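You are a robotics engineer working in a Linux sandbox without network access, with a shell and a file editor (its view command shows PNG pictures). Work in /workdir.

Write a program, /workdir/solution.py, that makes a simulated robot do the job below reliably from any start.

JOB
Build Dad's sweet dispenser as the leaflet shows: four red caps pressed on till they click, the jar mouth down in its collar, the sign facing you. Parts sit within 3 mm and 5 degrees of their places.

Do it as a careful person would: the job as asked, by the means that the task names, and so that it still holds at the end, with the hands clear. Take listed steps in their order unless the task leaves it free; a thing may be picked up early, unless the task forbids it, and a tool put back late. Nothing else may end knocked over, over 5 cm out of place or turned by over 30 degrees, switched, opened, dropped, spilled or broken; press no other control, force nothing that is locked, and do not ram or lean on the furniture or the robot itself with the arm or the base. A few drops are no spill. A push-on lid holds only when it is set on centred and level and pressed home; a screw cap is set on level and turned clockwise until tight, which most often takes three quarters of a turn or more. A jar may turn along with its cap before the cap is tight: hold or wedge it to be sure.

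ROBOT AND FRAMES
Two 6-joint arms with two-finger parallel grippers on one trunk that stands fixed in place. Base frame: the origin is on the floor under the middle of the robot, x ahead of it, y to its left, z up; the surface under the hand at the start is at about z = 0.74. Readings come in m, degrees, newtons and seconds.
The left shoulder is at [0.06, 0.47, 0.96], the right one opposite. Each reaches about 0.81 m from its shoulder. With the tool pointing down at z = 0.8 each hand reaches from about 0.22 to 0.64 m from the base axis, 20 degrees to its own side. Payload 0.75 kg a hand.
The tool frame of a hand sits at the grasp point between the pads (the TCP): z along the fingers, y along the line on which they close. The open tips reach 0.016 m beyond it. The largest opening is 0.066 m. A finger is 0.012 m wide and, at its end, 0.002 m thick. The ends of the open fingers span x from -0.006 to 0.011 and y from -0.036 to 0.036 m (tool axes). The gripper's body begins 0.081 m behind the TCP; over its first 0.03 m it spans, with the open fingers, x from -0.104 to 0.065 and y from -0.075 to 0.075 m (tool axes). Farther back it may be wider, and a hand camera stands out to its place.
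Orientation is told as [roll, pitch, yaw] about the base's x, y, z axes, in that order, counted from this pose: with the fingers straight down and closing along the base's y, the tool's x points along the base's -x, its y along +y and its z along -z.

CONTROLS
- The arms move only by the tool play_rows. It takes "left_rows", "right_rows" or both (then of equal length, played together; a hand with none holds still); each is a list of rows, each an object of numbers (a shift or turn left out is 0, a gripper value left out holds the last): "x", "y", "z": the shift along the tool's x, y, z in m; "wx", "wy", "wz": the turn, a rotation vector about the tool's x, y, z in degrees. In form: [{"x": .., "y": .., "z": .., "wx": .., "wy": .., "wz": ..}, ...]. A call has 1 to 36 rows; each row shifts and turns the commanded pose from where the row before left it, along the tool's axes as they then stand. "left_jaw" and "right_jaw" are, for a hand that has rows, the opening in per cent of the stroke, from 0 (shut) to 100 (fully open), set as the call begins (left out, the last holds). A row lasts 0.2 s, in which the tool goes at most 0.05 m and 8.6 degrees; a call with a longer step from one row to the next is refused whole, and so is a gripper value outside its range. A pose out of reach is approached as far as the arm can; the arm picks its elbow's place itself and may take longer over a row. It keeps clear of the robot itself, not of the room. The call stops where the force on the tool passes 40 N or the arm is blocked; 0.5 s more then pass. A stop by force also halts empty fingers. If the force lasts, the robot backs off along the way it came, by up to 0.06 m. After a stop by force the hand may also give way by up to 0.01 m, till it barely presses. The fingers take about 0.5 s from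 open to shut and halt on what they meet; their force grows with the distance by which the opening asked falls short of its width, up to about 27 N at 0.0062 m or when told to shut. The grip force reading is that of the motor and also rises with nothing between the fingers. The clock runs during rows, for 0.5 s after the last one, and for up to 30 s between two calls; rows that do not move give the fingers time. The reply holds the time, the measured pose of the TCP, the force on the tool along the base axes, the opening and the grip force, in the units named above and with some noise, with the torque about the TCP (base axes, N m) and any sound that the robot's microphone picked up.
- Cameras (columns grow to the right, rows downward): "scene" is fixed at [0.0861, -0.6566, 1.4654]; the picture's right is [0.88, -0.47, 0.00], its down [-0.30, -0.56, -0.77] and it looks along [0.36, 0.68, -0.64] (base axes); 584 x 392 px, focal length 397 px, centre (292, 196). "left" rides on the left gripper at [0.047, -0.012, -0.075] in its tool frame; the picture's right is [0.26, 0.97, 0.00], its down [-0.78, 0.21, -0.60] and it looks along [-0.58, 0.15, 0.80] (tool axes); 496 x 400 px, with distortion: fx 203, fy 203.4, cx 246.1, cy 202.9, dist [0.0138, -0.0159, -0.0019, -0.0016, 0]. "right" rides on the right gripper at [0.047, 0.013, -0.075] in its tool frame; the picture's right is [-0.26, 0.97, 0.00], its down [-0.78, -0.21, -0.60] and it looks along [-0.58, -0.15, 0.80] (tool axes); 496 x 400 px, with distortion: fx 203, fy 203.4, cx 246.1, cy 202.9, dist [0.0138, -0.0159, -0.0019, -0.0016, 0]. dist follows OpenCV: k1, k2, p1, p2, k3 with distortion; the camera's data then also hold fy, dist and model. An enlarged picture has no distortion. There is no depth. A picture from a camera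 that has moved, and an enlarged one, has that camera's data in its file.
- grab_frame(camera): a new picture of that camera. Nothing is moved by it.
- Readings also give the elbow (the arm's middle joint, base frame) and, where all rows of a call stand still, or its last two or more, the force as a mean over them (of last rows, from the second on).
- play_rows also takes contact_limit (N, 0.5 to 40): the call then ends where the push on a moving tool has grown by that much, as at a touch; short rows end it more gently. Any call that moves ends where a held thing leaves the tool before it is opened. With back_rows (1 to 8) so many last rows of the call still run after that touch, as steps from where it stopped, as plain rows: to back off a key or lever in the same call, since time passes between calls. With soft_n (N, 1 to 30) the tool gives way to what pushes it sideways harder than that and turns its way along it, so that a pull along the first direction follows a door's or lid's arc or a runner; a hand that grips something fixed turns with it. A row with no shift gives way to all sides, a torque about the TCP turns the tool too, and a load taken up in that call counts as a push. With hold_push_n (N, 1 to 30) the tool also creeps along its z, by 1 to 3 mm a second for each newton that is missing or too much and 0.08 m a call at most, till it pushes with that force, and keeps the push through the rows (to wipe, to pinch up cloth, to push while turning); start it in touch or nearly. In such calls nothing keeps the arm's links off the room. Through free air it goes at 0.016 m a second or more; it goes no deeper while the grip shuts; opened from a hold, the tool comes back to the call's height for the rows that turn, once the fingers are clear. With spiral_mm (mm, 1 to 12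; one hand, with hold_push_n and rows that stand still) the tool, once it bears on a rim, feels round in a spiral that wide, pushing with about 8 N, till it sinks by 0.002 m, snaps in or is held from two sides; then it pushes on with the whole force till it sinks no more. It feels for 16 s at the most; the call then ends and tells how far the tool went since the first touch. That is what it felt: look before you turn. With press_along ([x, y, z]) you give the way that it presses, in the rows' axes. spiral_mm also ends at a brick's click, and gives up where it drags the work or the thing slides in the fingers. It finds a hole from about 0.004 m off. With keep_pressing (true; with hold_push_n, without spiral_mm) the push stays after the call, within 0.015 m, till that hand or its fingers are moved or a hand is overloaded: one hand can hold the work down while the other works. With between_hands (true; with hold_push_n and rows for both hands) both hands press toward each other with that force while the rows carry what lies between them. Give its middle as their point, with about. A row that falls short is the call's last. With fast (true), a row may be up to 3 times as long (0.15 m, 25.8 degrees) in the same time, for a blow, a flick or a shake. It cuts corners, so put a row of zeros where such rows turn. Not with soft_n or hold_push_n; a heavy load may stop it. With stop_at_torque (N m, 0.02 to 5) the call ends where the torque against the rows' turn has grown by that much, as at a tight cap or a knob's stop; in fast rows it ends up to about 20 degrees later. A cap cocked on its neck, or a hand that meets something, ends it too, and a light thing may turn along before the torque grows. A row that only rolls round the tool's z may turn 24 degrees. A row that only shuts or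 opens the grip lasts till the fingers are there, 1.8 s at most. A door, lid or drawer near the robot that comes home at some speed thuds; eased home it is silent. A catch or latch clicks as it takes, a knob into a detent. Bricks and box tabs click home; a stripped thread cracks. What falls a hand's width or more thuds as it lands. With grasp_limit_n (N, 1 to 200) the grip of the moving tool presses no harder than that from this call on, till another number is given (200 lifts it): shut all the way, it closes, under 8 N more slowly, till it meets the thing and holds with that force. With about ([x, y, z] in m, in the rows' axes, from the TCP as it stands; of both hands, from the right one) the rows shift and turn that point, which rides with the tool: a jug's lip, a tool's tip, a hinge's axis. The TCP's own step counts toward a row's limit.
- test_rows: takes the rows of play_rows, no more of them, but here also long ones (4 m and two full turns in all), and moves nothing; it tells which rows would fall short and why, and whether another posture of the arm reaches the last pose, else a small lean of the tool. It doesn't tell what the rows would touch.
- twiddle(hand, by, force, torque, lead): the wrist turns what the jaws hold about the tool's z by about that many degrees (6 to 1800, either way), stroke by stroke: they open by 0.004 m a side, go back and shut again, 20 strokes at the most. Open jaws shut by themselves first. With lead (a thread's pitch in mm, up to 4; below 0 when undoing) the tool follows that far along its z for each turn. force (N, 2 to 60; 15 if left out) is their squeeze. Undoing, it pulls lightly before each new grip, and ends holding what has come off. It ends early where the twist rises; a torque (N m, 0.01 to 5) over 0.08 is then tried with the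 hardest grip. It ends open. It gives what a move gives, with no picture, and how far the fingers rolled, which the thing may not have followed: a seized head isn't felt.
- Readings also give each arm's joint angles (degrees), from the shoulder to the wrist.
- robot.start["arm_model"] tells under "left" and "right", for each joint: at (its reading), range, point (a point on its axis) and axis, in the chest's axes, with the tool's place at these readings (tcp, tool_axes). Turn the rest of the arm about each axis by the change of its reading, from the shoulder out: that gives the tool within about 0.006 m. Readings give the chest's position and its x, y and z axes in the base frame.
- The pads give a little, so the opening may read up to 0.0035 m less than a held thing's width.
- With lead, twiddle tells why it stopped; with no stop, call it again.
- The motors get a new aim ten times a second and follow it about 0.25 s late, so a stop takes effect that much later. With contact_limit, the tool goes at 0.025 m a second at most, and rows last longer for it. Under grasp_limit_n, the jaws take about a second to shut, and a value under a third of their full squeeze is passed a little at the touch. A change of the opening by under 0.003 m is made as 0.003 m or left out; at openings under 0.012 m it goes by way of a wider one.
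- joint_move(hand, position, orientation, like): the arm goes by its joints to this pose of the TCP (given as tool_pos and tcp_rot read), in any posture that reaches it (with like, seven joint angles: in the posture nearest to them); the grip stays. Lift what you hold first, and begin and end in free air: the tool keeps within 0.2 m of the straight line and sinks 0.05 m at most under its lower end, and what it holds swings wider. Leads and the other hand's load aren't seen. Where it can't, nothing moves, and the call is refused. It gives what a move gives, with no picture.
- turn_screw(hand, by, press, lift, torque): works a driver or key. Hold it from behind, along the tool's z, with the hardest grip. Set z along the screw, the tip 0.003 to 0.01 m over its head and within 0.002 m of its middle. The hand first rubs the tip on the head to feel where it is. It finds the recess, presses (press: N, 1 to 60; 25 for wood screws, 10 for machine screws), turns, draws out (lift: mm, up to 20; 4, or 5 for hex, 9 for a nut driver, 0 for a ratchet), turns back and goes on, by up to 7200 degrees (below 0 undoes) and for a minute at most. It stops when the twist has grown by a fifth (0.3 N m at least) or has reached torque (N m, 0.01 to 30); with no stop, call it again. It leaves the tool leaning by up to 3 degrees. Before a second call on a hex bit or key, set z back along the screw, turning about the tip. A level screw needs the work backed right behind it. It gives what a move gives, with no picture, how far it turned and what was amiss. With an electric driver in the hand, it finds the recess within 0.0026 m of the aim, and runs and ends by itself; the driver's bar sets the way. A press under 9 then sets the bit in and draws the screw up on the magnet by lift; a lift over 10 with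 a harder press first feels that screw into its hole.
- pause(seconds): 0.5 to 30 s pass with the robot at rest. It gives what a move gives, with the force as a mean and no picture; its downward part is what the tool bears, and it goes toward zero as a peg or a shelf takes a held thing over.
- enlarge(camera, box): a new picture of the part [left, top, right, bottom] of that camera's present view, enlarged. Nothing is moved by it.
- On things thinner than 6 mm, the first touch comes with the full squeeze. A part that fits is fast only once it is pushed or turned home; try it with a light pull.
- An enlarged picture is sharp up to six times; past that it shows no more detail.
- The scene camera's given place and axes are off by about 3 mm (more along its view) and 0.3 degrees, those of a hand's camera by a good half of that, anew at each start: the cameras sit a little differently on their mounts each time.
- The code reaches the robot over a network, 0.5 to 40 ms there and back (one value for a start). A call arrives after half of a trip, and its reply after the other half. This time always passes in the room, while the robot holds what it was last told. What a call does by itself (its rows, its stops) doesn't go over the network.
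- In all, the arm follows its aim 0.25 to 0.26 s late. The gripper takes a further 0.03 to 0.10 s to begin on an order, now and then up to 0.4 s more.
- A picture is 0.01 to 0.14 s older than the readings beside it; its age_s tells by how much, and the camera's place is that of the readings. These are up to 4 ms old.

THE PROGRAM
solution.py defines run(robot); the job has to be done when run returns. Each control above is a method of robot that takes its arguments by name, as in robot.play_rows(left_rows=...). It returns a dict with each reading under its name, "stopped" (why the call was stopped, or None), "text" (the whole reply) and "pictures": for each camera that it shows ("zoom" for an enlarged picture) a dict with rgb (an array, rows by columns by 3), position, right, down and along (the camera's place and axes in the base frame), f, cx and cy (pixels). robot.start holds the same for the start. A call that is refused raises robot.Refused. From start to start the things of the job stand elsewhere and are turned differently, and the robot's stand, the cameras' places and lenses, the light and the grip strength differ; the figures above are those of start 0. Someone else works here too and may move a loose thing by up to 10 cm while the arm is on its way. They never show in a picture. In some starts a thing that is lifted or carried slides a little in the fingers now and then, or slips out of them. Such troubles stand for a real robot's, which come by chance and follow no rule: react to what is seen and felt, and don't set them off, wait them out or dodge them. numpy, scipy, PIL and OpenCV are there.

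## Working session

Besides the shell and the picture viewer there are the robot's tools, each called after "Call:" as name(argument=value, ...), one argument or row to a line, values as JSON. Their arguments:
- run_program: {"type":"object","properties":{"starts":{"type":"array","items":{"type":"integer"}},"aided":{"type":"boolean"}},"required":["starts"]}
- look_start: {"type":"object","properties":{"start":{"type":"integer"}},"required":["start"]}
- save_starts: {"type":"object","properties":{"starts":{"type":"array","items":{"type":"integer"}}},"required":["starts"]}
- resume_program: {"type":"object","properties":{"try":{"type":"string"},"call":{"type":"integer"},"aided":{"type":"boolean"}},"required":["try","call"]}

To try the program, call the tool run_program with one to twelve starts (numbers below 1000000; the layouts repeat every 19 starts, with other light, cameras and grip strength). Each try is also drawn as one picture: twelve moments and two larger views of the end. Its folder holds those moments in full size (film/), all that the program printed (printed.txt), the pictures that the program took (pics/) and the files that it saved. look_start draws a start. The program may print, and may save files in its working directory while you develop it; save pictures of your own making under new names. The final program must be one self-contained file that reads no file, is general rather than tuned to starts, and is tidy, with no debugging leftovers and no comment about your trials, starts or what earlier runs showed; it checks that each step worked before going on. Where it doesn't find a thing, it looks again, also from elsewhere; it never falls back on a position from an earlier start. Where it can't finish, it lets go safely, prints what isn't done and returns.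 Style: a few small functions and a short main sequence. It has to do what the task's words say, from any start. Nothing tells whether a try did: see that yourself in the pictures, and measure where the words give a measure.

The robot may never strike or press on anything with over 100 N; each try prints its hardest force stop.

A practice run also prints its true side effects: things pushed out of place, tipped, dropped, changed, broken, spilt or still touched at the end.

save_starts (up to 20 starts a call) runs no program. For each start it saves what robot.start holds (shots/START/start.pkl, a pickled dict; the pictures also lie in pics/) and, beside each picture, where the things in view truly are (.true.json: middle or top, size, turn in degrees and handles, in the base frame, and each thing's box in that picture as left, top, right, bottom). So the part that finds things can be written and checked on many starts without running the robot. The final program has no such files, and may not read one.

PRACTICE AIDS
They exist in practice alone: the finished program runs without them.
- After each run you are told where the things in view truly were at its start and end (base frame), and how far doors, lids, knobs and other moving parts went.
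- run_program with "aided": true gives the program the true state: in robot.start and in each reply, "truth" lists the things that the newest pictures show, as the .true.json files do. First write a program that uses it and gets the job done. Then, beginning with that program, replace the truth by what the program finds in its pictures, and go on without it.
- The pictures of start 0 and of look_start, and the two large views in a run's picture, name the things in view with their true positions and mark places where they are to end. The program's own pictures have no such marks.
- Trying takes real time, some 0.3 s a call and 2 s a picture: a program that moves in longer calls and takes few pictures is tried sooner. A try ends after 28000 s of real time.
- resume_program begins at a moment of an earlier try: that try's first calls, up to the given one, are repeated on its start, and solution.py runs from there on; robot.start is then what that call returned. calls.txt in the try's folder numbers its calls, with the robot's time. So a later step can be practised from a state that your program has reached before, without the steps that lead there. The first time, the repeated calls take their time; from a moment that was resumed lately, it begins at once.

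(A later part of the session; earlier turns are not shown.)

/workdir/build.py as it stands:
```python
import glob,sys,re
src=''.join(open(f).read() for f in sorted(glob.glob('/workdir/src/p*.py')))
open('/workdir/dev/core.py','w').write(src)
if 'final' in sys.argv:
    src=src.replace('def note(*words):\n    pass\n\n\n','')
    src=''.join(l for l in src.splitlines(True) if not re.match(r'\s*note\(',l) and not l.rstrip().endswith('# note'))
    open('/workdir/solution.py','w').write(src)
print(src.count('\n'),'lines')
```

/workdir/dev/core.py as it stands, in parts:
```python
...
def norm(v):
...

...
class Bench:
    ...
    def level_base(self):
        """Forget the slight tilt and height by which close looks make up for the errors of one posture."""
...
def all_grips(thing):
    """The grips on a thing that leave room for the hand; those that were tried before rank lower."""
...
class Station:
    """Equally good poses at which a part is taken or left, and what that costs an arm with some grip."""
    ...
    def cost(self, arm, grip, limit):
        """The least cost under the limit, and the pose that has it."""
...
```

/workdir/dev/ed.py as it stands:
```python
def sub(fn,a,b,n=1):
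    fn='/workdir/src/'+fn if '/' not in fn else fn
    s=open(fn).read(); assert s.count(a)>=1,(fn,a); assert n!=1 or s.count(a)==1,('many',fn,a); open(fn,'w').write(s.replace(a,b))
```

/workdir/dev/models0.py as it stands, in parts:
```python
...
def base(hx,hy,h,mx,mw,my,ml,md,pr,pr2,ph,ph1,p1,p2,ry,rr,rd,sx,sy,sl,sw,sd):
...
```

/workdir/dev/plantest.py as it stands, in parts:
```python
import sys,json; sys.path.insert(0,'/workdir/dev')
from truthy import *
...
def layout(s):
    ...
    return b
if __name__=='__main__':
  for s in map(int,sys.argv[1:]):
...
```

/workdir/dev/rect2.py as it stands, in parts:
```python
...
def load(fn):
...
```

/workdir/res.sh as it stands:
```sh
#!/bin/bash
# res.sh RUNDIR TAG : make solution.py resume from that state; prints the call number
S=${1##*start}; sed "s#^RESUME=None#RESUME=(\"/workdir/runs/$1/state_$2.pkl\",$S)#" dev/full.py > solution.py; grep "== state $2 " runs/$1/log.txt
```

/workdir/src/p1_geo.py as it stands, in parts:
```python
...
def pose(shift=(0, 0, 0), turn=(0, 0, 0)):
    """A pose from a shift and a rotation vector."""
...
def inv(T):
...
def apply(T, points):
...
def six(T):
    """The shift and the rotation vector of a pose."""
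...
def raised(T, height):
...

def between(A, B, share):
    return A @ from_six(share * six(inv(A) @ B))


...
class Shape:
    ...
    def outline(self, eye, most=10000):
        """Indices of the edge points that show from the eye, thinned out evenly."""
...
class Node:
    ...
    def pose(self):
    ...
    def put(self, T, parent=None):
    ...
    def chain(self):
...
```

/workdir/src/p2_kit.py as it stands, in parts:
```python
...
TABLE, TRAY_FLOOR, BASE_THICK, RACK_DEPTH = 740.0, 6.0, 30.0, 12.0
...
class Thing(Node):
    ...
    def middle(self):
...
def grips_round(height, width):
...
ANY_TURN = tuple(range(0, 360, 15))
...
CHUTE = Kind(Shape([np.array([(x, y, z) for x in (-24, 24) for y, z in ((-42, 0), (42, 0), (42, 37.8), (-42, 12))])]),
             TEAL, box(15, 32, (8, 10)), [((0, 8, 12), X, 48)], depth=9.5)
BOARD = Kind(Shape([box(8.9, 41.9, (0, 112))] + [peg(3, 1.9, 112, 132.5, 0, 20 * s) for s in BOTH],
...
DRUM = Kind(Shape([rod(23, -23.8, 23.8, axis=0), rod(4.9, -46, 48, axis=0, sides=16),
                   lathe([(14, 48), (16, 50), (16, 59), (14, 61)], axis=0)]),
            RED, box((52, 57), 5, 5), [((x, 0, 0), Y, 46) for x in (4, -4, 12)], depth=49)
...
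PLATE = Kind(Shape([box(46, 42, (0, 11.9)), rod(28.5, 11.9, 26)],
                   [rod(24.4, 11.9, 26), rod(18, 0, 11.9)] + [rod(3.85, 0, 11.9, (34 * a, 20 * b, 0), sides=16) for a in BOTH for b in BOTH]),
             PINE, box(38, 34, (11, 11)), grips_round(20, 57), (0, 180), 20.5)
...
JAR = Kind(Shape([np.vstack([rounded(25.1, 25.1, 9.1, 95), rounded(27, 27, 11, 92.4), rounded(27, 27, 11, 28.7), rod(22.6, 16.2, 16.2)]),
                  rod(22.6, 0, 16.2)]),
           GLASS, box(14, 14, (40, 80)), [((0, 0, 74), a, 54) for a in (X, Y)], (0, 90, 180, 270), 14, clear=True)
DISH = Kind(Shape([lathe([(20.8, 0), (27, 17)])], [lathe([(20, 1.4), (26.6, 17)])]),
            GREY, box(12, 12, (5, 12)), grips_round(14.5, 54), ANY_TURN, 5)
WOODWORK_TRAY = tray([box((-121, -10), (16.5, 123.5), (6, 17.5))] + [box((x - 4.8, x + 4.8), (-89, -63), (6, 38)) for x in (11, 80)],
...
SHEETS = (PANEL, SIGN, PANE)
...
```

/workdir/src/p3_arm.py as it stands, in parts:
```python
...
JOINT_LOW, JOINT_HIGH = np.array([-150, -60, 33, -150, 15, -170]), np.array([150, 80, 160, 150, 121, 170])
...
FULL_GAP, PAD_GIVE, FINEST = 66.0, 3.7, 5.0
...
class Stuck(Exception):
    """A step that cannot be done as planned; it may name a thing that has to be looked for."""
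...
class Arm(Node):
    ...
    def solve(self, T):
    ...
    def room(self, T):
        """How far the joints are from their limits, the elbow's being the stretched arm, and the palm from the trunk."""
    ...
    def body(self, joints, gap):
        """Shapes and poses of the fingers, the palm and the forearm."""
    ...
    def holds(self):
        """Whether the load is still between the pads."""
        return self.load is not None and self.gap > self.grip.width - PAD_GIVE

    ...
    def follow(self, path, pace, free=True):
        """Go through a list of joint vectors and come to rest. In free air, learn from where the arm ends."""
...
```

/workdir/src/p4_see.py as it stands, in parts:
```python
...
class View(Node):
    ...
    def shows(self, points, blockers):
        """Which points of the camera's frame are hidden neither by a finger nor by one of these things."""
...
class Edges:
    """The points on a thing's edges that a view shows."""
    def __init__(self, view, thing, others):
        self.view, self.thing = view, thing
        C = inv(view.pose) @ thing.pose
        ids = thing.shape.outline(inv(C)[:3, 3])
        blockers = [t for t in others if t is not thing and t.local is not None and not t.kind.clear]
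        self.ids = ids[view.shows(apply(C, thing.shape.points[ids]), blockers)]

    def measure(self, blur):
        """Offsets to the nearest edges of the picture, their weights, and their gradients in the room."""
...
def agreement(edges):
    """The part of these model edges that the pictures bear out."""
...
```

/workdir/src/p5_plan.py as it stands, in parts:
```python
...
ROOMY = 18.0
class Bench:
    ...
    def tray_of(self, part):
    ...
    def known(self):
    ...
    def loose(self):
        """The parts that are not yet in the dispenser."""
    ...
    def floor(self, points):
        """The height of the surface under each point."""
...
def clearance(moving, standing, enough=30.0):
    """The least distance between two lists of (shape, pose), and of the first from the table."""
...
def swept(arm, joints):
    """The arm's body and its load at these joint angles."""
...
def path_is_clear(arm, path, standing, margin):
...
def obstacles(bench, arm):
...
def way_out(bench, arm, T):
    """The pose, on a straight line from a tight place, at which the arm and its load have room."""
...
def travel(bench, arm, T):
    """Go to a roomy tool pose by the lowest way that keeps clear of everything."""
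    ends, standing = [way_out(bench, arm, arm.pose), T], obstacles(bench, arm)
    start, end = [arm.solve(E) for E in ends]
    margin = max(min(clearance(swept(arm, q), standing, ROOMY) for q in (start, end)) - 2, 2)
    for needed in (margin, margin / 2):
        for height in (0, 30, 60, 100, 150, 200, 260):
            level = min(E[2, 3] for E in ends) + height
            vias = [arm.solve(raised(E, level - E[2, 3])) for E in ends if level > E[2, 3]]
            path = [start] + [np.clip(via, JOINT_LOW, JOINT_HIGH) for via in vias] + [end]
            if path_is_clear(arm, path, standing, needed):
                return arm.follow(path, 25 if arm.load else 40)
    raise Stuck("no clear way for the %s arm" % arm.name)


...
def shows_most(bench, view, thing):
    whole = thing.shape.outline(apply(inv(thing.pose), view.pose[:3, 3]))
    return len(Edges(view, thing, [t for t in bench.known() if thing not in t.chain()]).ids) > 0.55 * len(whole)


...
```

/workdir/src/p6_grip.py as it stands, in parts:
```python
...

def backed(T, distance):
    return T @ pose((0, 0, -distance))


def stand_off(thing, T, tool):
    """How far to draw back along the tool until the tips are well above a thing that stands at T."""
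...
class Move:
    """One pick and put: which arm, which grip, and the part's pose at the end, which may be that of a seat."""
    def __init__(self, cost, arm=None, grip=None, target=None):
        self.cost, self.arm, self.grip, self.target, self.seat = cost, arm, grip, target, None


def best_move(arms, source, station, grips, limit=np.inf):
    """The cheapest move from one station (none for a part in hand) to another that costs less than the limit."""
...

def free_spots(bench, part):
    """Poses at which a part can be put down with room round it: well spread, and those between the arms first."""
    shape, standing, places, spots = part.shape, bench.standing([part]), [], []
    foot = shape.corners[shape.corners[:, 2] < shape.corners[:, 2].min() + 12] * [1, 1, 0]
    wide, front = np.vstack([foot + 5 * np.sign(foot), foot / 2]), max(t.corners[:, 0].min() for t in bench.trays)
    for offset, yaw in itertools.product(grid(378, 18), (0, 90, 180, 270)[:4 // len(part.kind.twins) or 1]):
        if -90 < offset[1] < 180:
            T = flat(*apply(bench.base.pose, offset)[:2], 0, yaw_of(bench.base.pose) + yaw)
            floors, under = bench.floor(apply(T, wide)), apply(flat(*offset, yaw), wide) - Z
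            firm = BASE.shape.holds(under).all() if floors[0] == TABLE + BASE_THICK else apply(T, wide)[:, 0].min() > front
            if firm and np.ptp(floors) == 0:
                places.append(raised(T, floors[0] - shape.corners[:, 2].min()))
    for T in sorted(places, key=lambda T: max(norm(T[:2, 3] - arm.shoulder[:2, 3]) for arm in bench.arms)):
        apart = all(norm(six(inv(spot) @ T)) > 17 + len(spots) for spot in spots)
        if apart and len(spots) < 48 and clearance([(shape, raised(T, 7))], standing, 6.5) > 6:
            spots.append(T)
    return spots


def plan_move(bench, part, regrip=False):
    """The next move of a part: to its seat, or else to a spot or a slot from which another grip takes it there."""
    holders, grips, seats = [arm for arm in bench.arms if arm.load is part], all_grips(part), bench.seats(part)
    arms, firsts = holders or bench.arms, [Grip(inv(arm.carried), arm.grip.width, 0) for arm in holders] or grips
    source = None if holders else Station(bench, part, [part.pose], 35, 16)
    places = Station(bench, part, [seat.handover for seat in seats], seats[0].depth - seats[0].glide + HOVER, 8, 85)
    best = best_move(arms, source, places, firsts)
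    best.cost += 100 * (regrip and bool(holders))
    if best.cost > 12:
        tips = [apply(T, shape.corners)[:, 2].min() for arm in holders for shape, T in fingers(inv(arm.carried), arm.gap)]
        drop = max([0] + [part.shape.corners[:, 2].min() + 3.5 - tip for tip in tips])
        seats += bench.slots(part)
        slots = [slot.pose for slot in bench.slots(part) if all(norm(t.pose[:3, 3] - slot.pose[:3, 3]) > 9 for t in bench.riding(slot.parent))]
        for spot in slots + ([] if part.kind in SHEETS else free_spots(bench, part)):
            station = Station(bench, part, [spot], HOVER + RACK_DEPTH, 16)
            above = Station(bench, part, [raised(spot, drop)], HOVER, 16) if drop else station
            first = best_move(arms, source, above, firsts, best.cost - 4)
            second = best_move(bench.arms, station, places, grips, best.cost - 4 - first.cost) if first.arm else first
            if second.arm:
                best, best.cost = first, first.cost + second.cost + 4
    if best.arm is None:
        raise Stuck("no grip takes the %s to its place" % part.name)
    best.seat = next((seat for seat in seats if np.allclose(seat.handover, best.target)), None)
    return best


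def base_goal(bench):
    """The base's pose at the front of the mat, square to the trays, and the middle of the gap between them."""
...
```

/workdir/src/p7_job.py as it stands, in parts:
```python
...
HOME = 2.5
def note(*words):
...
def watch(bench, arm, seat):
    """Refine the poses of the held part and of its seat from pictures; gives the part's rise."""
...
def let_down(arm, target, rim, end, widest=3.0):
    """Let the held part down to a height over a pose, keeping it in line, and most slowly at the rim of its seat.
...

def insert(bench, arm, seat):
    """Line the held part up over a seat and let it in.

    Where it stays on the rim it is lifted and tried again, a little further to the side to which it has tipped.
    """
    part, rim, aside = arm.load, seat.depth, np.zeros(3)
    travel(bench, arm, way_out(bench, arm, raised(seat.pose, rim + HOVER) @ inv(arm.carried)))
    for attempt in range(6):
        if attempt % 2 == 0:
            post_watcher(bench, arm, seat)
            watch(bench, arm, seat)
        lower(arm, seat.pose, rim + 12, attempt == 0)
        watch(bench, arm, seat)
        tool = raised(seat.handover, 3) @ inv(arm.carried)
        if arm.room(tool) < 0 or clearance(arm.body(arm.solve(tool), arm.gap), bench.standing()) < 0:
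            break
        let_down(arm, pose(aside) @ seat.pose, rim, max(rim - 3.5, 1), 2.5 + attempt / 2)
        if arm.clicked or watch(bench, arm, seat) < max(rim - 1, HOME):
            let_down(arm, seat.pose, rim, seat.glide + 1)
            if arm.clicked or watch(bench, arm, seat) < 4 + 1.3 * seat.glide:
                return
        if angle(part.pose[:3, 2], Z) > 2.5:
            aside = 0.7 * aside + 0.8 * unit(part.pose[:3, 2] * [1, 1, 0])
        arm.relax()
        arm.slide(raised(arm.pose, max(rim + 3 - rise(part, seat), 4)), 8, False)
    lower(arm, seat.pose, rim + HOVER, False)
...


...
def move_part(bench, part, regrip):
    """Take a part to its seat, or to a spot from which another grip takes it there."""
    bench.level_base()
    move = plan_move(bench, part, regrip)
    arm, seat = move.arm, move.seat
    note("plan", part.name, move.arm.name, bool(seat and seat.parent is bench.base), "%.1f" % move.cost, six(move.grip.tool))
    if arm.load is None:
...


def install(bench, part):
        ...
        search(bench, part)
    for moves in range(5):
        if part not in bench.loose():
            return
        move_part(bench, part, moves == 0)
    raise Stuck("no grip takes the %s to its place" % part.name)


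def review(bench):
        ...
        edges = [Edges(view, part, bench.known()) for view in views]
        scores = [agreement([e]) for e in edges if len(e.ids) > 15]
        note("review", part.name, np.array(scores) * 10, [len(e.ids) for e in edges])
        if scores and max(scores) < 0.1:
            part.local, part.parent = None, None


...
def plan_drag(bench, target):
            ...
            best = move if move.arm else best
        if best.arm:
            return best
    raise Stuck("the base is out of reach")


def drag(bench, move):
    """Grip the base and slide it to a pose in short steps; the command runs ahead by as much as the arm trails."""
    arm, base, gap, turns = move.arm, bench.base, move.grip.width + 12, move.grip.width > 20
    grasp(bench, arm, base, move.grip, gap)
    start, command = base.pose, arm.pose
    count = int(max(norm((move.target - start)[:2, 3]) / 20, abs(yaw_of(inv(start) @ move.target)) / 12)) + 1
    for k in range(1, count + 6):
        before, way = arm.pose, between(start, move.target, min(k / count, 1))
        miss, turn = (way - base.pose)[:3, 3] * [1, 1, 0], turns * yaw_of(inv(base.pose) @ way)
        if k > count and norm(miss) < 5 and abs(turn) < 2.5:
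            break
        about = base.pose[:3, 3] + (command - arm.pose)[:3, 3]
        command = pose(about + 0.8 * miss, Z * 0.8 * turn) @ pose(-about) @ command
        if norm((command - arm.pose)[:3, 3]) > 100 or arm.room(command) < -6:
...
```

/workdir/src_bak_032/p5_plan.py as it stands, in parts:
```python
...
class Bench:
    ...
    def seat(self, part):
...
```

```bash
cd /workdir; cp -r src src_bak_045; cd dev; cat > /tmp/e1.py <<'E'
from ed import sub
sub('p3_arm.py',"return self.load is not None and self.gap > self.grip.width - PAD_GIVE","return self.load is not None and self.gap > min(self.grip.width - PAD_GIVE, 0.7 * self.grip.width)")
sub('p2_kit.py',"grips_round(14.5, 54), ANY_TURN, 5)","grips_round(16.5, 53), ANY_TURN, 5)")
sub('p4_see.py',"""        self.ids = ids[view.shows(apply(C, thing.shape.points[ids]), blockers)]
""","""        self.ids = ids[view.shows(apply(C, thing.shape.points[ids]), blockers)]
        self.shown = len(self.ids) / max(len(ids), 1)
""")
sub('p5_plan.py',"""    whole = thing.shape.outline(apply(inv(thing.pose), view.pose[:3, 3]))
    return len(Edges(view, thing, [t for t in bench.known() if thing not in t.chain()]).ids) > 0.55 * len(whole)
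""","""    return Edges(view, thing, [t for t in bench.known() if thing not in t.chain()]).shown > 0.55
""")
sub('p7_job.py',"""        scores = [agreement([e]) for e in edges if len(e.ids) > 15]
        note("review", part.name, np.array(scores) * 10, [len(e.ids) for e in edges])
        if scores and max(scores) < 0.1:""","""        scores = [agreement([e]) for e in edges if e.shown > 0.3]
        note("review", part.name, np.array(scores) * 10, np.array([e.shown for e in edges]) * 10)
        if len(scores) > 1 and max(scores) < 0.35:""")
sub('p5_plan.py','''    """Go to a roomy tool pose by the lowest way that keeps clear of everything."""
    ends, standing = [way_out(bench, arm, arm.pose), T], obstacles(bench, arm)
    start, end = [arm.solve(E) for E in ends]
    margin = max(min(clearance(swept(arm, q), standing, ROOMY) for q in (start, end)) - 2, 2)
    for needed in (margin, margin / 2):
        for height in (0, 30, 60, 100, 150, 200, 260):
            level = min(E[2, 3] for E in ends) + height
            vias = [arm.solve(raised(E, level - E[2, 3])) for E in ends if level > E[2, 3]]
            path = [start] + [np.clip(via, JOINT_LOW, JOINT_HIGH) for via in vias] + [end]
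            if path_is_clear(arm, path, standing, needed):
                return arm.follow(path, 25 if arm.load else 40)
    raise Stuck("no clear way for the %s arm" % arm.name)
''','''    """Go to a roomy tool pose by the lowest way that keeps clear of everything, if need be drawn back at both ends."""
    ends, standing = [way_out(bench, arm, arm.pose), T], obstacles(bench, arm)
    start, end = [arm.solve(E) for E in ends]
    margin = max(min(clearance(swept(arm, q), standing, ROOMY) for q in (start, end)) - 2, 2)
    for needed, back, height in itertools.product((margin, margin / 2), (0, 60, 120), (0, 30, 60, 100, 150, 200, 260)):
        outer = [backed(E, back) for E in ends]
        level = min(E[2, 3] for E in outer) + height
        vias = outer[:bool(back)] + [raised(E, level - E[2, 3]) for E in outer if level > E[2, 3]] + outer[1:1 + bool(back)]
        path = [start] + [np.clip(arm.solve(via), JOINT_LOW, JOINT_HIGH) for via in vias] + [end]
        if path_is_clear(arm, path, standing, needed):
            return arm.follow(path, 25 if arm.load else 40)
    raise Stuck("no clear way for the %s arm" % arm.name)
''')
sub('p6_grip.py','''def backed(T, distance):
    return T @ pose((0, 0, -distance))


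''','')
sub('p1_geo.py','''def between(A, B, share):''','''def backed(T, distance):
    return T @ pose((0, 0, -distance))


def between(A, B, share):''')
sub('p7_job.py','''def insert(bench, arm, seat):''','''def lowest(bench, arm, seat):
    """The least height over a seat to which the hand can bring its part without meeting anything."""
    for height in np.arange(1, 9 if arm.load.kind is DISH else 4) + seat.glide:
        tool = raised(seat.pose, height) @ inv(arm.carried)
        if arm.room(tool) > 0 and clearance(arm.body(arm.solve(tool), arm.gap), bench.standing()) > 0:
            return height


def insert(bench, arm, seat):''')
sub('p7_job.py','''        tool = raised(seat.handover, 3) @ inv(arm.carried)
        if arm.room(tool) < 0 or clearance(arm.body(arm.solve(tool), arm.gap), bench.standing()) < 0:
            break
        let_down(arm, pose(aside) @ seat.pose, rim, max(rim - 3.5, 1), 2.5 + attempt / 2)
        if arm.clicked or watch(bench, arm, seat) < max(rim - 1, HOME):
            let_down(arm, seat.pose, rim, seat.glide + 1)
            if arm.clicked or watch(bench, arm, seat) < 4 + 1.3 * seat.glide:
                return
''','''        end = lowest(bench, arm, seat)
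        note("  lowest", end)
        if end is None:
            break
        let_down(arm, pose(aside) @ seat.pose, rim, max(rim - 3.5, end), 2.5 + attempt / 2)
        if arm.clicked or watch(bench, arm, seat) < max(rim - 1, end + 3):
            let_down(arm, seat.pose, rim, end)
            if arm.clicked or watch(bench, arm, seat) < end + 3 + 0.3 * seat.glide:
                return
''')
sub('p7_job.py','''    for moves in range(5):
        if part not in bench.loose():
            return
        move_part(bench, part, moves == 0)
    raise Stuck("no grip takes the %s to its place" % part.name)
''','''    for moves in range(5):
        if part in bench.loose():
            move_part(bench, part, moves == 0)
    if part in bench.loose():
        raise Stuck("the %s does not get to its place" % part.name)
''')
E
python3 /tmp/e1.py 2>&1 || PYTHONPATH=. python3 /tmp/e1.py; cd ..; python3 build.py; cat > dev/movedtest.py <<'E'
from plantest import *
import signal
def shifted(b,p,rng):
    T=p.pose; st=b.standing([p])
    for _ in range(300):
        d=rng.uniform(50,100); a=rng.uniform(0,6.28); P=pose((d*np.cos(a),d*np.sin(a),0))@T@pose(turn=Z*rng.uniform(-10,10))
        if np.ptp(np.r_[b.floor(apply(P,p.shape.corners)),TABLE+TRAY_FLOOR])==0 and clearance([(p.shape,raised(P,4))],st,3.5)>3: return P
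if __name__=='__main__':
  for s in map(int,sys.argv[1:]):
    rng=np.random.default_rng(s); b=layout(s); b.base.put(base_goal(b)[0]); print(s,end=' '); t0=time.time()
    for p in b.parts:
        if p.local is not None and p.kind in (CHUTE,PLATE,JAR,DISH) or p.name=='cap 1' and p.local is not None:
            T=p.pose; print(p.name[:5],end=':')
            for k in range(3):
                P=shifted(b,p,rng)
                if P is None: continue
                p.put(P)
                try: m=plan_move(b,p); print('%.0f'%m.cost,end=',')
                except Stuck: print('STUCK',six(inv(b.tray_of(p).pose)@P)[[0,1,5]].round(),end=','); pickle.dump((s,p.name,P),open('/tmp/stuck_%d_%s_%d.pkl'%(s,p.name[:3],k),'wb'))
                p.put(T)
            print(end=' ')
        p.put(b.base.pose@p.seat,b.base)
    print('%.0fs'%(time.time()-t0),flush=True)
E
cd dev; (OMP_NUM_THREADS=1 timeout 560 python3 movedtest.py 0 1 2 3 4 5 6 7 8 > /tmp/a.txt 2>&1 &) ; OMP_NUM_THREADS=1 timeout 560 python3 movedtest.py 9 10 11 12 13 14 15 16 17 18; cat /tmp/a.txt
```

```text
Traceback (most recent call last):
  File "/tmp/e1.py", line 1, in <module>
    from ed import sub
ModuleNotFoundError: No module named 'ed'
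1845 lines
9 chute:8,8,10, top p:2,2,2, cap 1:3,3,3, jar:2,2,2, dish:4,4,4, 5s
10 chute:5,STUCK [28. 72.  7.],STUCK [29. 72. -2.], top p:6,5,6, cap 1:12,12,12, jar:5,5,5, dish:3,3,3, 45s
11 chute:3,STUCK [25. 16.  0.],3, top p:3,3, cap 1:7,7,7, jar:3,3,3, dish:4,4,4, 9s
12 chute:STUCK [31. 41. -6.],STUCK [24. 73. -3.],2, top p:5,4,5, cap 1:10,10,10, jar:4,4,4, dish:4,4,4, 12s
13 chute:2,2,2, top p:4,4,4, cap 1:10,10,10, jar:4,4,4, dish:4,4,4, 6s
14 chute:STUCK [118. -10.  -1.],4,STUCK [29. 46. -0.], top p:3,3,3, cap 1:6,6,6, jar:3,3,3, dish:4,4,4, 13s
15 chute:2,4,STUCK [36. 31. -7.], top p:5,5, cap 1:9,STUCK [-16. -46.  84.],9, jar:4,4,4, dish:4,4,4, 22s
16 chute:3,3,3, top p:4,5,4, cap 1:10,10,10, jar:4,4,4, dish:4,4,4, 22s
17 chute:STUCK [34. 73.  3.],8,STUCK [116.   9.   0.], top p:2,2,2, cap 1:STUCK [ 67. -46.  39.],3,3, jar:2,2,2, dish:4,4,4, 25s
18 chute:STUCK [33. 48.  5.],3,3, top p:3,3,3, cap 1:7,7,7, jar:3,3,3, dish:4,4,4, 8s
0 chute:STUCK [55. 13. -9.],2,3, top p:4,4,5, cap 1:10,10,10, jar:4,4,4, dish: 6s
1 chute:2,STUCK [25. 65.  5.],2, top p:4,4,4, cap 1:10,10,10, jar:4,4,4, dish:4,4,4, 8s
2 chute:STUCK [24. 51.  6.],3,3, top p:4,4,4, cap 1:8,8,8, jar:4,4,4, dish: 7s
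3 chute:STUCK [31. 75.  6.],9,8, top p:2, cap 1:3,4,3, jar:2,2,2, dish:4,4,4, 7s
4 chute:3,3,STUCK [27. 81.  9.], top p:3, cap 1:7,7,7, jar:3,3,3, dish:4,4,4, 9s
5 chute:6,STUCK [29. 44.  6.],6, top p:1,1,1, cap 1:1,1,1, jar:1,1,1, dish:5,5,5, 12s
6 chute:STUCK [21. 28. -3.],STUCK [33. 92. -0.],2, top p:6,7,7, cap 1:6,6,6, jar:5,5,5, dish:4,5,4, 46s
7 chute:8,8,9, top p:2,2,2, cap 1:3,3,3, jar:2,2,2, dish:4,4,4, 5s
8 chute:STUCK [33. 20. -8.],STUCK [29. 90.  6.],STUCK [43. 30. -4.], top p:6,7,7, cap 1:6,4,6, jar:5,5,5, dish:4,4,4, 40s
```

```bash
cd /workdir; python3 build.py; diff -r src src_bak_045 | grep -c '^[<>]'; ls /tmp/stuck_* | wc -l
```

```text
1845 lines
67
24
```

```bash
cd /workdir/dev; cat > /tmp/t2.py <<'E'
import sys; sys.path.insert(0,'/workdir/dev')
from plantest import *
import glob
def can(b,p,slack=16):
    src=Station(b,p,[p.pose],35,slack); gs=all_grips(p)
    return min(g.rank+src.cost(a,g,np.inf)[0] for g in gs for a in b.arms)
G0=CHUTE.grips
for fn in sorted(glob.glob('/tmp/stuck_*')):
    s,name,P=pickle.load(open(fn,'rb')); b=layout(s); b.base.put(base_goal(b)[0])
    for p in b.parts:
        if p.name==name: break
        p.put(b.base.pose@p.seat,b.base)
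    p.put(P); out=[]
    CHUTE.grips=G0; out.append(can(b,p)); out.append(can(b,p,9))
    CHUTE.grips=G0+[((0,24,23),X,48),((0,-25,11),X,48)]; out.append(can(b,p)); out.append(can(b,p,9))
    res=[]
    for o in sorted((t for t in b.loose() if t is not p and t.local is not None),key=lambda t:norm((t.middle-p.middle)[:2]))[:3]:
        L=o.local; o.local=None; res.append('%s %.0f'%(o.name[:5],can(b,p))); o.local=L
    print(s,name,six(inv(b.tray_of(p).pose)@P)[[0,1,5]].round(),np.round(out),res,flush=True)
E
OMP_NUM_THREADS=1 python3 /tmp/t2.py
```

```text
0 chute [55. 13. -9.] [inf inf  1.  1.] ['drum 1', 'right 0', 'left  1']
10 chute [28. 72.  7.] [inf inf inf inf] ['right 1', 'left  inf', 'drum inf']
10 chute [29. 72. -2.] [inf inf inf inf] ['right 1', 'left  inf', 'drum inf']
11 chute [25. 16.  0.] [inf  3.  1.  1.] ['right 0', 'drum 1', 'left  1']
12 chute [31. 41. -6.] [inf inf  3.  3.] ['right 0', 'drum 3', 'left  3']
12 chute [24. 73. -3.] [inf inf inf inf] ['right 0', 'left  inf', 'drum inf']
14 chute [118. -10.  -1.] [inf inf  0.  0.] ['drum 0', 'right 0', 'dish 0']
14 chute [29. 46. -0.] [inf inf  2.  1.] ['right 0', 'drum 2', 'left  2']
15 cap 1 [-16. -46.  84.] [inf inf inf inf] ['jar 0', 'cap 2 inf', 'cap 3 inf']
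15 chute [36. 31. -7.] [inf inf  1.  1.] ['right 0', 'drum 1', 'dish 1']
17 cap 1 [ 67. -46.  39.] [inf inf inf inf] ['cap 2 2', 'jar 0', 'cap 3 inf']
17 chute [34. 73.  3.] [inf inf inf inf] ['right 0', 'left  inf', 'drum inf']
17 chute [116.   9.   0.] [inf inf  0.  0.] ['drum 0', 'right 0', 'dish 0']
18 chute [33. 48.  5.] [inf inf  1.  1.] ['right 0', 'drum 1', 'left  1']
1 chute [25. 65.  5.] [inf inf inf inf] ['right 0', 'left  inf', 'drum inf']
2 chute [24. 51.  6.] [inf inf inf  1.] ['right 0', 'left  inf', 'drum inf']
3 chute [31. 75.  6.] [inf inf inf inf] ['right 0', 'left  inf', 'drum inf']
4 chute [27. 81.  9.] [inf inf inf inf] ['right 0', 'left  inf', 'drum inf']
5 chute [29. 44.  6.] [inf inf  1.  1.] ['right 0', 'drum 1', 'left  1']
6 chute [21. 28. -3.] [inf inf  1.  1.] ['right 0', 'drum 1', 'left  1']
6 chute [33. 92. -0.] [inf inf inf  6.] ['right 0', 'left  inf', 'drum inf']
8 chute [33. 20. -8.] [inf inf  1.  1.] ['right 0', 'drum 1', 'left  1']
8 chute [29. 90.  6.] [inf inf inf inf] ['right 0', 'left  inf', 'drum inf']
8 chute [43. 30. -4.] [inf inf  2.  2.] ['right 0', 'drum 2', 'left  2']
```

```bash
cd /workdir/dev; cat > /tmp/e2.py <<'E'
from ed import sub
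sub('p2_kit.py',"[((0, 8, 12), X, 48)], depth=9.5)","[((0, y, z), X, 48) for y, z in ((8, 12), (24, 23), (-25, 11))], depth=9.5)")
sub('p6_grip.py','''        self.cost, self.arm, self.grip, self.target, self.seat = cost, arm, grip, target, None
''','''        self.cost, self.arm, self.grip, self.target = cost, arm, grip, target
        self.part, self.seat = None, None
''')
sub('p6_grip.py','''def free_spots(bench, part):
    """Poses at which a part can be put down with room round it: well spread, and those between the arms first."""''','''def free_spots(bench, part, shunned):
    """Poses at which a part can be put down with room round it, and well away from the shunned things.

    They are well spread, and those between the arms come first.
    """''')
sub('p6_grip.py','''            if firm and np.ptp(floors) == 0:
''','''            if firm and np.ptp(floors) == 0 and all(norm(T[:2, 3] - t.middle[:2]) > t.shape.radius + 85 for t in shunned):
''')
sub('p6_grip.py','''def plan_move(bench, part, regrip=False):
    """The next move of a part: to its seat, or else to a spot or a slot from which another grip takes it there."""
''','''def plan_move(bench, part, regrip=False, shunned=()):
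    """The next move of a part: to its seat, or else to a spot or a slot from which another grip takes it there.

    With things to shun it only goes to a spot away from them. None if there is no such move.
    """
''')
sub('p6_grip.py','''    best = best_move(arms, source, places, firsts)
''','''    best = Move(np.inf) if shunned else best_move(arms, source, places, firsts)
''')
sub('p6_grip.py','''free_spots(bench, part)):''','''free_spots(bench, part, shunned)):''')
sub('p6_grip.py','''    if best.arm is None:
        raise Stuck("no grip takes the %s to its place" % part.name)
    best.seat = next((seat for seat in seats if np.allclose(seat.handover, best.target)), None)
    return best
''','''    if best.arm:
        best.part, best.seat = part, next((seat for seat in seats if np.allclose(seat.handover, best.target)), None)
        return best


def plan_room(bench, part):
    """The move that takes away a loose neighbour which keeps the hands from a part."""
    others = [t for t in bench.loose() if t.local is not None and t.kind not in SHEETS + (DRUM,) and t is not part]
    near = [t for t in others if norm(t.middle - part.middle) < 140 and not any(arm.load for arm in bench.arms)]
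    for other in sorted(near, key=lambda t: norm(t.middle[:2] - part.middle[:2])):
        place, other.local = other.local, None
        helps = plan_move(bench, part)
        other.local = place
        move = helps and plan_move(bench, other, shunned=(part, bench.base))
        if move:
            return move
    raise Stuck("no grip takes the %s to its place" % part.name)
''')
sub('p7_job.py','''    """Take a part to its seat, or to a spot from which another grip takes it there."""
    bench.level_base()
    move = plan_move(bench, part, regrip)
    arm, seat = move.arm, move.seat
''','''    """Take a part to its seat, or to a spot from which another grip takes it there, or else make room for that."""
    bench.level_base()
    move = plan_move(bench, part, regrip) or plan_room(bench, part)
    part, arm, seat = move.part, move.arm, move.seat
''')
E
PYTHONPATH=. python3 /tmp/e2.py; cd ..; python3 build.py; cd dev; cat > /tmp/t3.py <<'E'
import sys; sys.path.insert(0,'/workdir/dev')
from plantest import *
import glob
for fn in sorted(glob.glob('/tmp/stuck_*'))[int(sys.argv[1])::2]:
    s,name,P=pickle.load(open(fn,'rb')); b=layout(s); b.base.put(base_goal(b)[0])
    for p in b.parts:
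        if p.name==name: break
        p.put(b.base.pose@p.seat,b.base)
    p.put(P); out=[]; t0=time.time()
    for k in range(4):
        try: m=plan_move(b,p) or plan_room(b,p)
        except Stuck: out.append('STUCK'); break
        out.append('%s %s %.0f %s'%(m.part.name[:5],m.arm.name[0],m.cost,'seat' if m.seat else six(m.target)[[0,1,2,5]].round()))
        m.part.put(*((m.seat.pose,m.seat.parent) if m.seat else (m.target,)))
        if p not in b.loose(): break
    print(s,name,out,'%.0fs'%(time.time()-t0),flush=True)
E
(OMP_NUM_THREADS=1 python3 /tmp/t3.py 0 > /tmp/a.txt 2>&1 &); OMP_NUM_THREADS=1 python3 /tmp/t3.py 1; sleep 15; cat /tmp/a.txt
```

```text
1865 lines
10 chute ['right l 14 [409. 227. 746.   1.]', 'chute l 5 seat'] 5s
11 chute ['chute l 3 seat'] 0s
12 chute ['right l 8 [ 394.  394.  746. -179.]', 'chute l 3 seat'] 9s
14 chute ['chute l 3 seat'] 0s
15 chute ['chute l 2 seat'] 0s
17 chute ['right l 10 [351. 185. 746. 179.]', 'chute l 6 seat'] 6s
18 chute ['chute l 3 seat'] 0s
2 chute ['right l 9 [337. 294. 746. -92.]', 'chute l 4 seat'] 10s
4 chute ['right l 10 [296. 286. 746. -90.]', 'chute l 3 seat'] 10s
6 chute ['chute l 1 seat'] 0s
8 chute ['chute l 1 seat'] 0s
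8 chute ['chute l 2 seat'] 0s
0 chute ['chute l 2 seat'] 0s
10 chute ['right l 14 [409. 227. 746.   1.]', 'chute l 7 seat'] 6s
12 chute ['chute l 4 seat'] 0s
14 chute ['chute l 4 seat'] 0s
15 cap 1 ['jar r 8 [ 370. -345.  746.  -92.]', 'cap 1 r 9 seat'] 20s
```

```bash
cd /workdir; tail -8 /tmp/a.txt; ./res.sh 043_start76 cap_4 && timeout 500 python3 dev/drysol.py | tail -8 | cut -c1-160; ./res.sh 044_start98 base
```

```text
0 chute ['chute l 2 seat'] 0s
10 chute ['right l 14 [409. 227. 746.   1.]', 'chute l 7 seat'] 6s
12 chute ['chute l 4 seat'] 0s
14 chute ['chute l 4 seat'] 0s
15 cap 1 ['jar r 8 [ 370. -345.  746.  -92.]', 'cap 1 r 9 seat'] 20s
== state cap_4 call 640 time 1240.5 1282.5 cpu 104
#773 review cap 3 [9. 9. 9. 9.] [ 6.   7.5 10.   8.8]
#773 review cap 4 [9. 9. 9. 9.] [ 8.9 10.  10.  10. ]
#773 review jar [9. 9. 9. 9.] [8.9 8.8 8.9 7.1]
#773 review dish [9. 9. 9. 9.] [10. 10. 10. 10.]
#773 review sign [9. 9. 9. 9.] [7.6 7.6 7.  6.8]
== state review call 773 time 0.0 0.0 cpu 9
DONE
The dispenser is built.
== state base call 81 time 109.9 190.8 cpu 42
```

Call:
resume_program(
  try="044_start98",
  call=81,
)

```text
start 98: the program ran to its end; ended at 2011 s after 875 calls; force stops 0; side effects: none; picture: runs/045_start98/film.png
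truly, at the start (base frame, m): oak dispenser base middle [0.537, -0.095, 0.759], turned -92.0 degrees; sweet chute middle [0.545, 0.125, 0.765], turned -90.0 degrees; grooved side board middle [0.545, 0.24, 0.816], turned -90.0 degrees; grooved side board middle [0.545, 0.31, 0.816], turned -90.0 degrees; dosing drum middle [0.399, 0.158, 0.773], turned -90.0 degrees; dispenser panel middle [0.58, -0.37, 0.78], turned -90.0 degrees; acrylic pane middle [0.58, -0.462, 0.78], turned -90.0 degrees; collared top plate middle [0.422, -0.326, 0.759], turned -55.0 degrees; upturned glass jar middle [0.396, -0.43, 0.793], turned -84.0 degrees; sweet dish middle [0.446, 0.327, 0.755], turned 37.0 degrees; chalkboard sign middle [0.58, -0.278, 0.773], turned -90.0 degrees; dowel cap middle [0.51, -0.262, 0.754], turned -90.0 degrees; dowel cap middle [0.453, -0.419, 0.754], turned 13.0 degrees; dowel cap middle [0.51, -0.322, 0.754], turned -90.0 degrees; dowel cap middle [0.51, -0.382, 0.754], turned -90.0 degrees; woodwork tray middle [0.475, 0.21, 0.759], turned -90.0 degrees
truly, at the end (base frame, m): oak dispenser base middle [0.361, -0.049, 0.759], turned -89.0 degrees; sweet chute middle [0.387, -0.049, 0.789], turned -89.0 degrees; grooved side board middle [0.386, -0.083, 0.824], turned 91.0 degrees; grooved side board middle [0.385, -0.015, 0.824], turned -89.0 degrees; dosing drum middle [0.386, -0.057, 0.844], turned -89.0 degrees; acrylic pane middle [0.352, -0.049, 0.84], turned 91.0 degrees; collared top plate middle [0.385, -0.048, 0.883], turned 91.0 degrees; upturned glass jar middle [0.385, -0.046, 0.929], turned -89.0 degrees; sweet dish middle [0.311, -0.05, 0.774], turned -114.0 degrees; chalkboard sign middle [0.299, -0.115, 0.783], turned -89.0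 degrees; dowel cap middle [0.365, -0.015, 0.89], turned -150.0 degrees; dowel cap middle [0.405, -0.014, 0.89], turned -77.0 degrees; dowel cap middle [0.366, -0.083, 0.89], turned 164.0 degrees; dowel cap middle [0.406, -0.082, 0.89], turned -165.0 degrees; fittings tray middle [0.474, -0.371, 0.751], turned -90.0 degrees
The dispenser is built.
```

```bash
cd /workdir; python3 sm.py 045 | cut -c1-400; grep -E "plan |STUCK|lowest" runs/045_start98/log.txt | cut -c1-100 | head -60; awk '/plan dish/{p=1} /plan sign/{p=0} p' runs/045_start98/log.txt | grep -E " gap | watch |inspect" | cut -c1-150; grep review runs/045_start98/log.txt
```

```text
045_start98  che#81Lv rid#125L*v rid#163R(slid #177 15,1)v(slid #180 8,1) led#205L(slid #218 17,0)v(slid #221 7,1) drm#244Lvvvvvv ace#456Rv bal#503Rv toe#551Rv ca1#598Rv{snap} ca2#645Rv{snap} ca3#690Rv{snap} ca4#737Rv{snap} jar#783Rv dih#825Lv sin#864Rvv DONE
#81 plan chute left True 6.9 [   0.   -27.9   22.  -110.4  110.4   29.6]
#97   lowest 1.0
#125 plan right side board left False 4.8 [  0.   -3.   83.  127.3 127.3   0. ]
#163 plan right side board right True 0.6 [   0.     4.9   82.3  122.  -122.    10.7]
#180   lowest 1.0
#205 plan left side board left True 4.2 [   0.    -8.1   80.  -110.4 -110.4  -29.6]
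#221   lowest 1.0
#244 plan drum left True 9.9 [  5.4   0.    9.3 177.3   0.   31.3]
#262   lowest 1.0
#289   lowest 1.0
#322   lowest 1.0
#348   lowest 1.0
#377   lowest 1.0
#411   lowest 1.0
#456 plan acrylic pane right True 0.7 [-15.9   0.   56.8 179.3   0.   15.7]
#474   lowest 29.0
#503 plan back panel right True 2.2 [  17.6    0.    55.8   -0.  -160.    -0. ]
#521   lowest 29.0
#551 plan top plate right True 2.1 [   6.4   -1.7   29.3  -20.9 -158.8   -3.7]
#569   lowest 1.0
#598 plan cap 1 right True 3.2 [   0.8   -0.5   21.9 -166.5   44.6   29.4]
#617   lowest 1.0
#645 plan cap 2 right True 4.4 [   4.9   -0.    20.8   -0.  -170.    -0. ]
#662   lowest 1.0
#690 plan cap 3 right True 1.7 [   6.6   -0.    19.8   -0.  -160.    -0. ]
#707   lowest 1.0
#737 plan cap 4 right True 0.3 [  -1.     0.3   21.9 -176.5   23.2   15.4]
#754   lowest 1.0
#783 plan jar right True 2.1 [   0.    -6.6   83.3 -116.4 -116.4  -20.5]
#798   lowest 1.0
#825 plan dish left True 4.4 [   2.4   -4.1   26.9 -132.4   76.4   48.2]
#841   lowest 1.0
#864 plan sign right True 0.6 [  15.9    0.    43.3   -0.  -170.    -0. ]
#881   lowest 1.0
#908   lowest 1.0
#832  gap 52.4 53 [ 0.1  0.1 -0.5]
#838  watch 2 9.0 [-1.5 -1.1 -0.9 -1.2 -0.5  1. ] at [ 3.8 -4.  54.9  0.   2.6 -0.2] rise 56.1
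#841  watch 2 8.7 [-0.1  0.3  0.4 -0.1  0.2  0. ] at [-2.9  2.1 15.4 -0.1 -0.3 -0.1] rise 15.5
#856  watch 2 7.8 [-0.1 -0.3  0.  -0.  -1.2  0.2] at [-0.9  0.1  0.7 -0.   0.4 -0.2] rise 0.9
#858  watch 2 8.0 [ 0.   0.  -0.   0.1  0.1  0.1] at [-0.9  0.   0.7 -0.1  0.3 -0.4] rise 0.9
#864 inspect dish [8.1] [-0.4  0.5  0.3 -0.4  1.1  0.7]
#943 review chute [5.9 8.6 8.3 8.8] [3.2 3.9 3.4 4.9]
#943 review right side board [9.] [2.5 2.8 3.3 3. ]
#943 review left side board [8.7 8.8] [3.6 3.8 2.7 2.8]
#943 review drum [6.5 8.3] [1.  2.3 5.7 6.4]
#943 review acrylic pane [] [1.1 1.3 1.3 1.3]
#943 review back panel [] [0. 0. 0. 0.]
#943 review top plate [8.3 9.3 8.1 8.8] [8.8 8.3 8.8 8.2]
#943 review cap 1 [8.8 8.9 7.9 7.5] [10.   9.8  6.3  7.5]
#943 review cap 2 [9.1 9.1 8.7 8.9] [10. 10. 10. 10.]
#943 review cap 3 [8.1 7.5 9.  8.4] [ 5.9  7.1 10.   7.8]
#943 review cap 4 [7.8 8.8 9.1 9. ] [ 8.5 10.  10.  10. ]
#943 review jar [8.4 7.9 7.2 7.5] [8.9 7.3 8.8 6.9]
#943 review dish [9.4 9.6 9.4 9.3] [10. 10. 10. 10.]
#943 review sign [8.6 8.9 7.7 7.2] [9.2 6.6 8.  7.7]
== state review call 943 time 1983.7 1990.7 cpu 75
```

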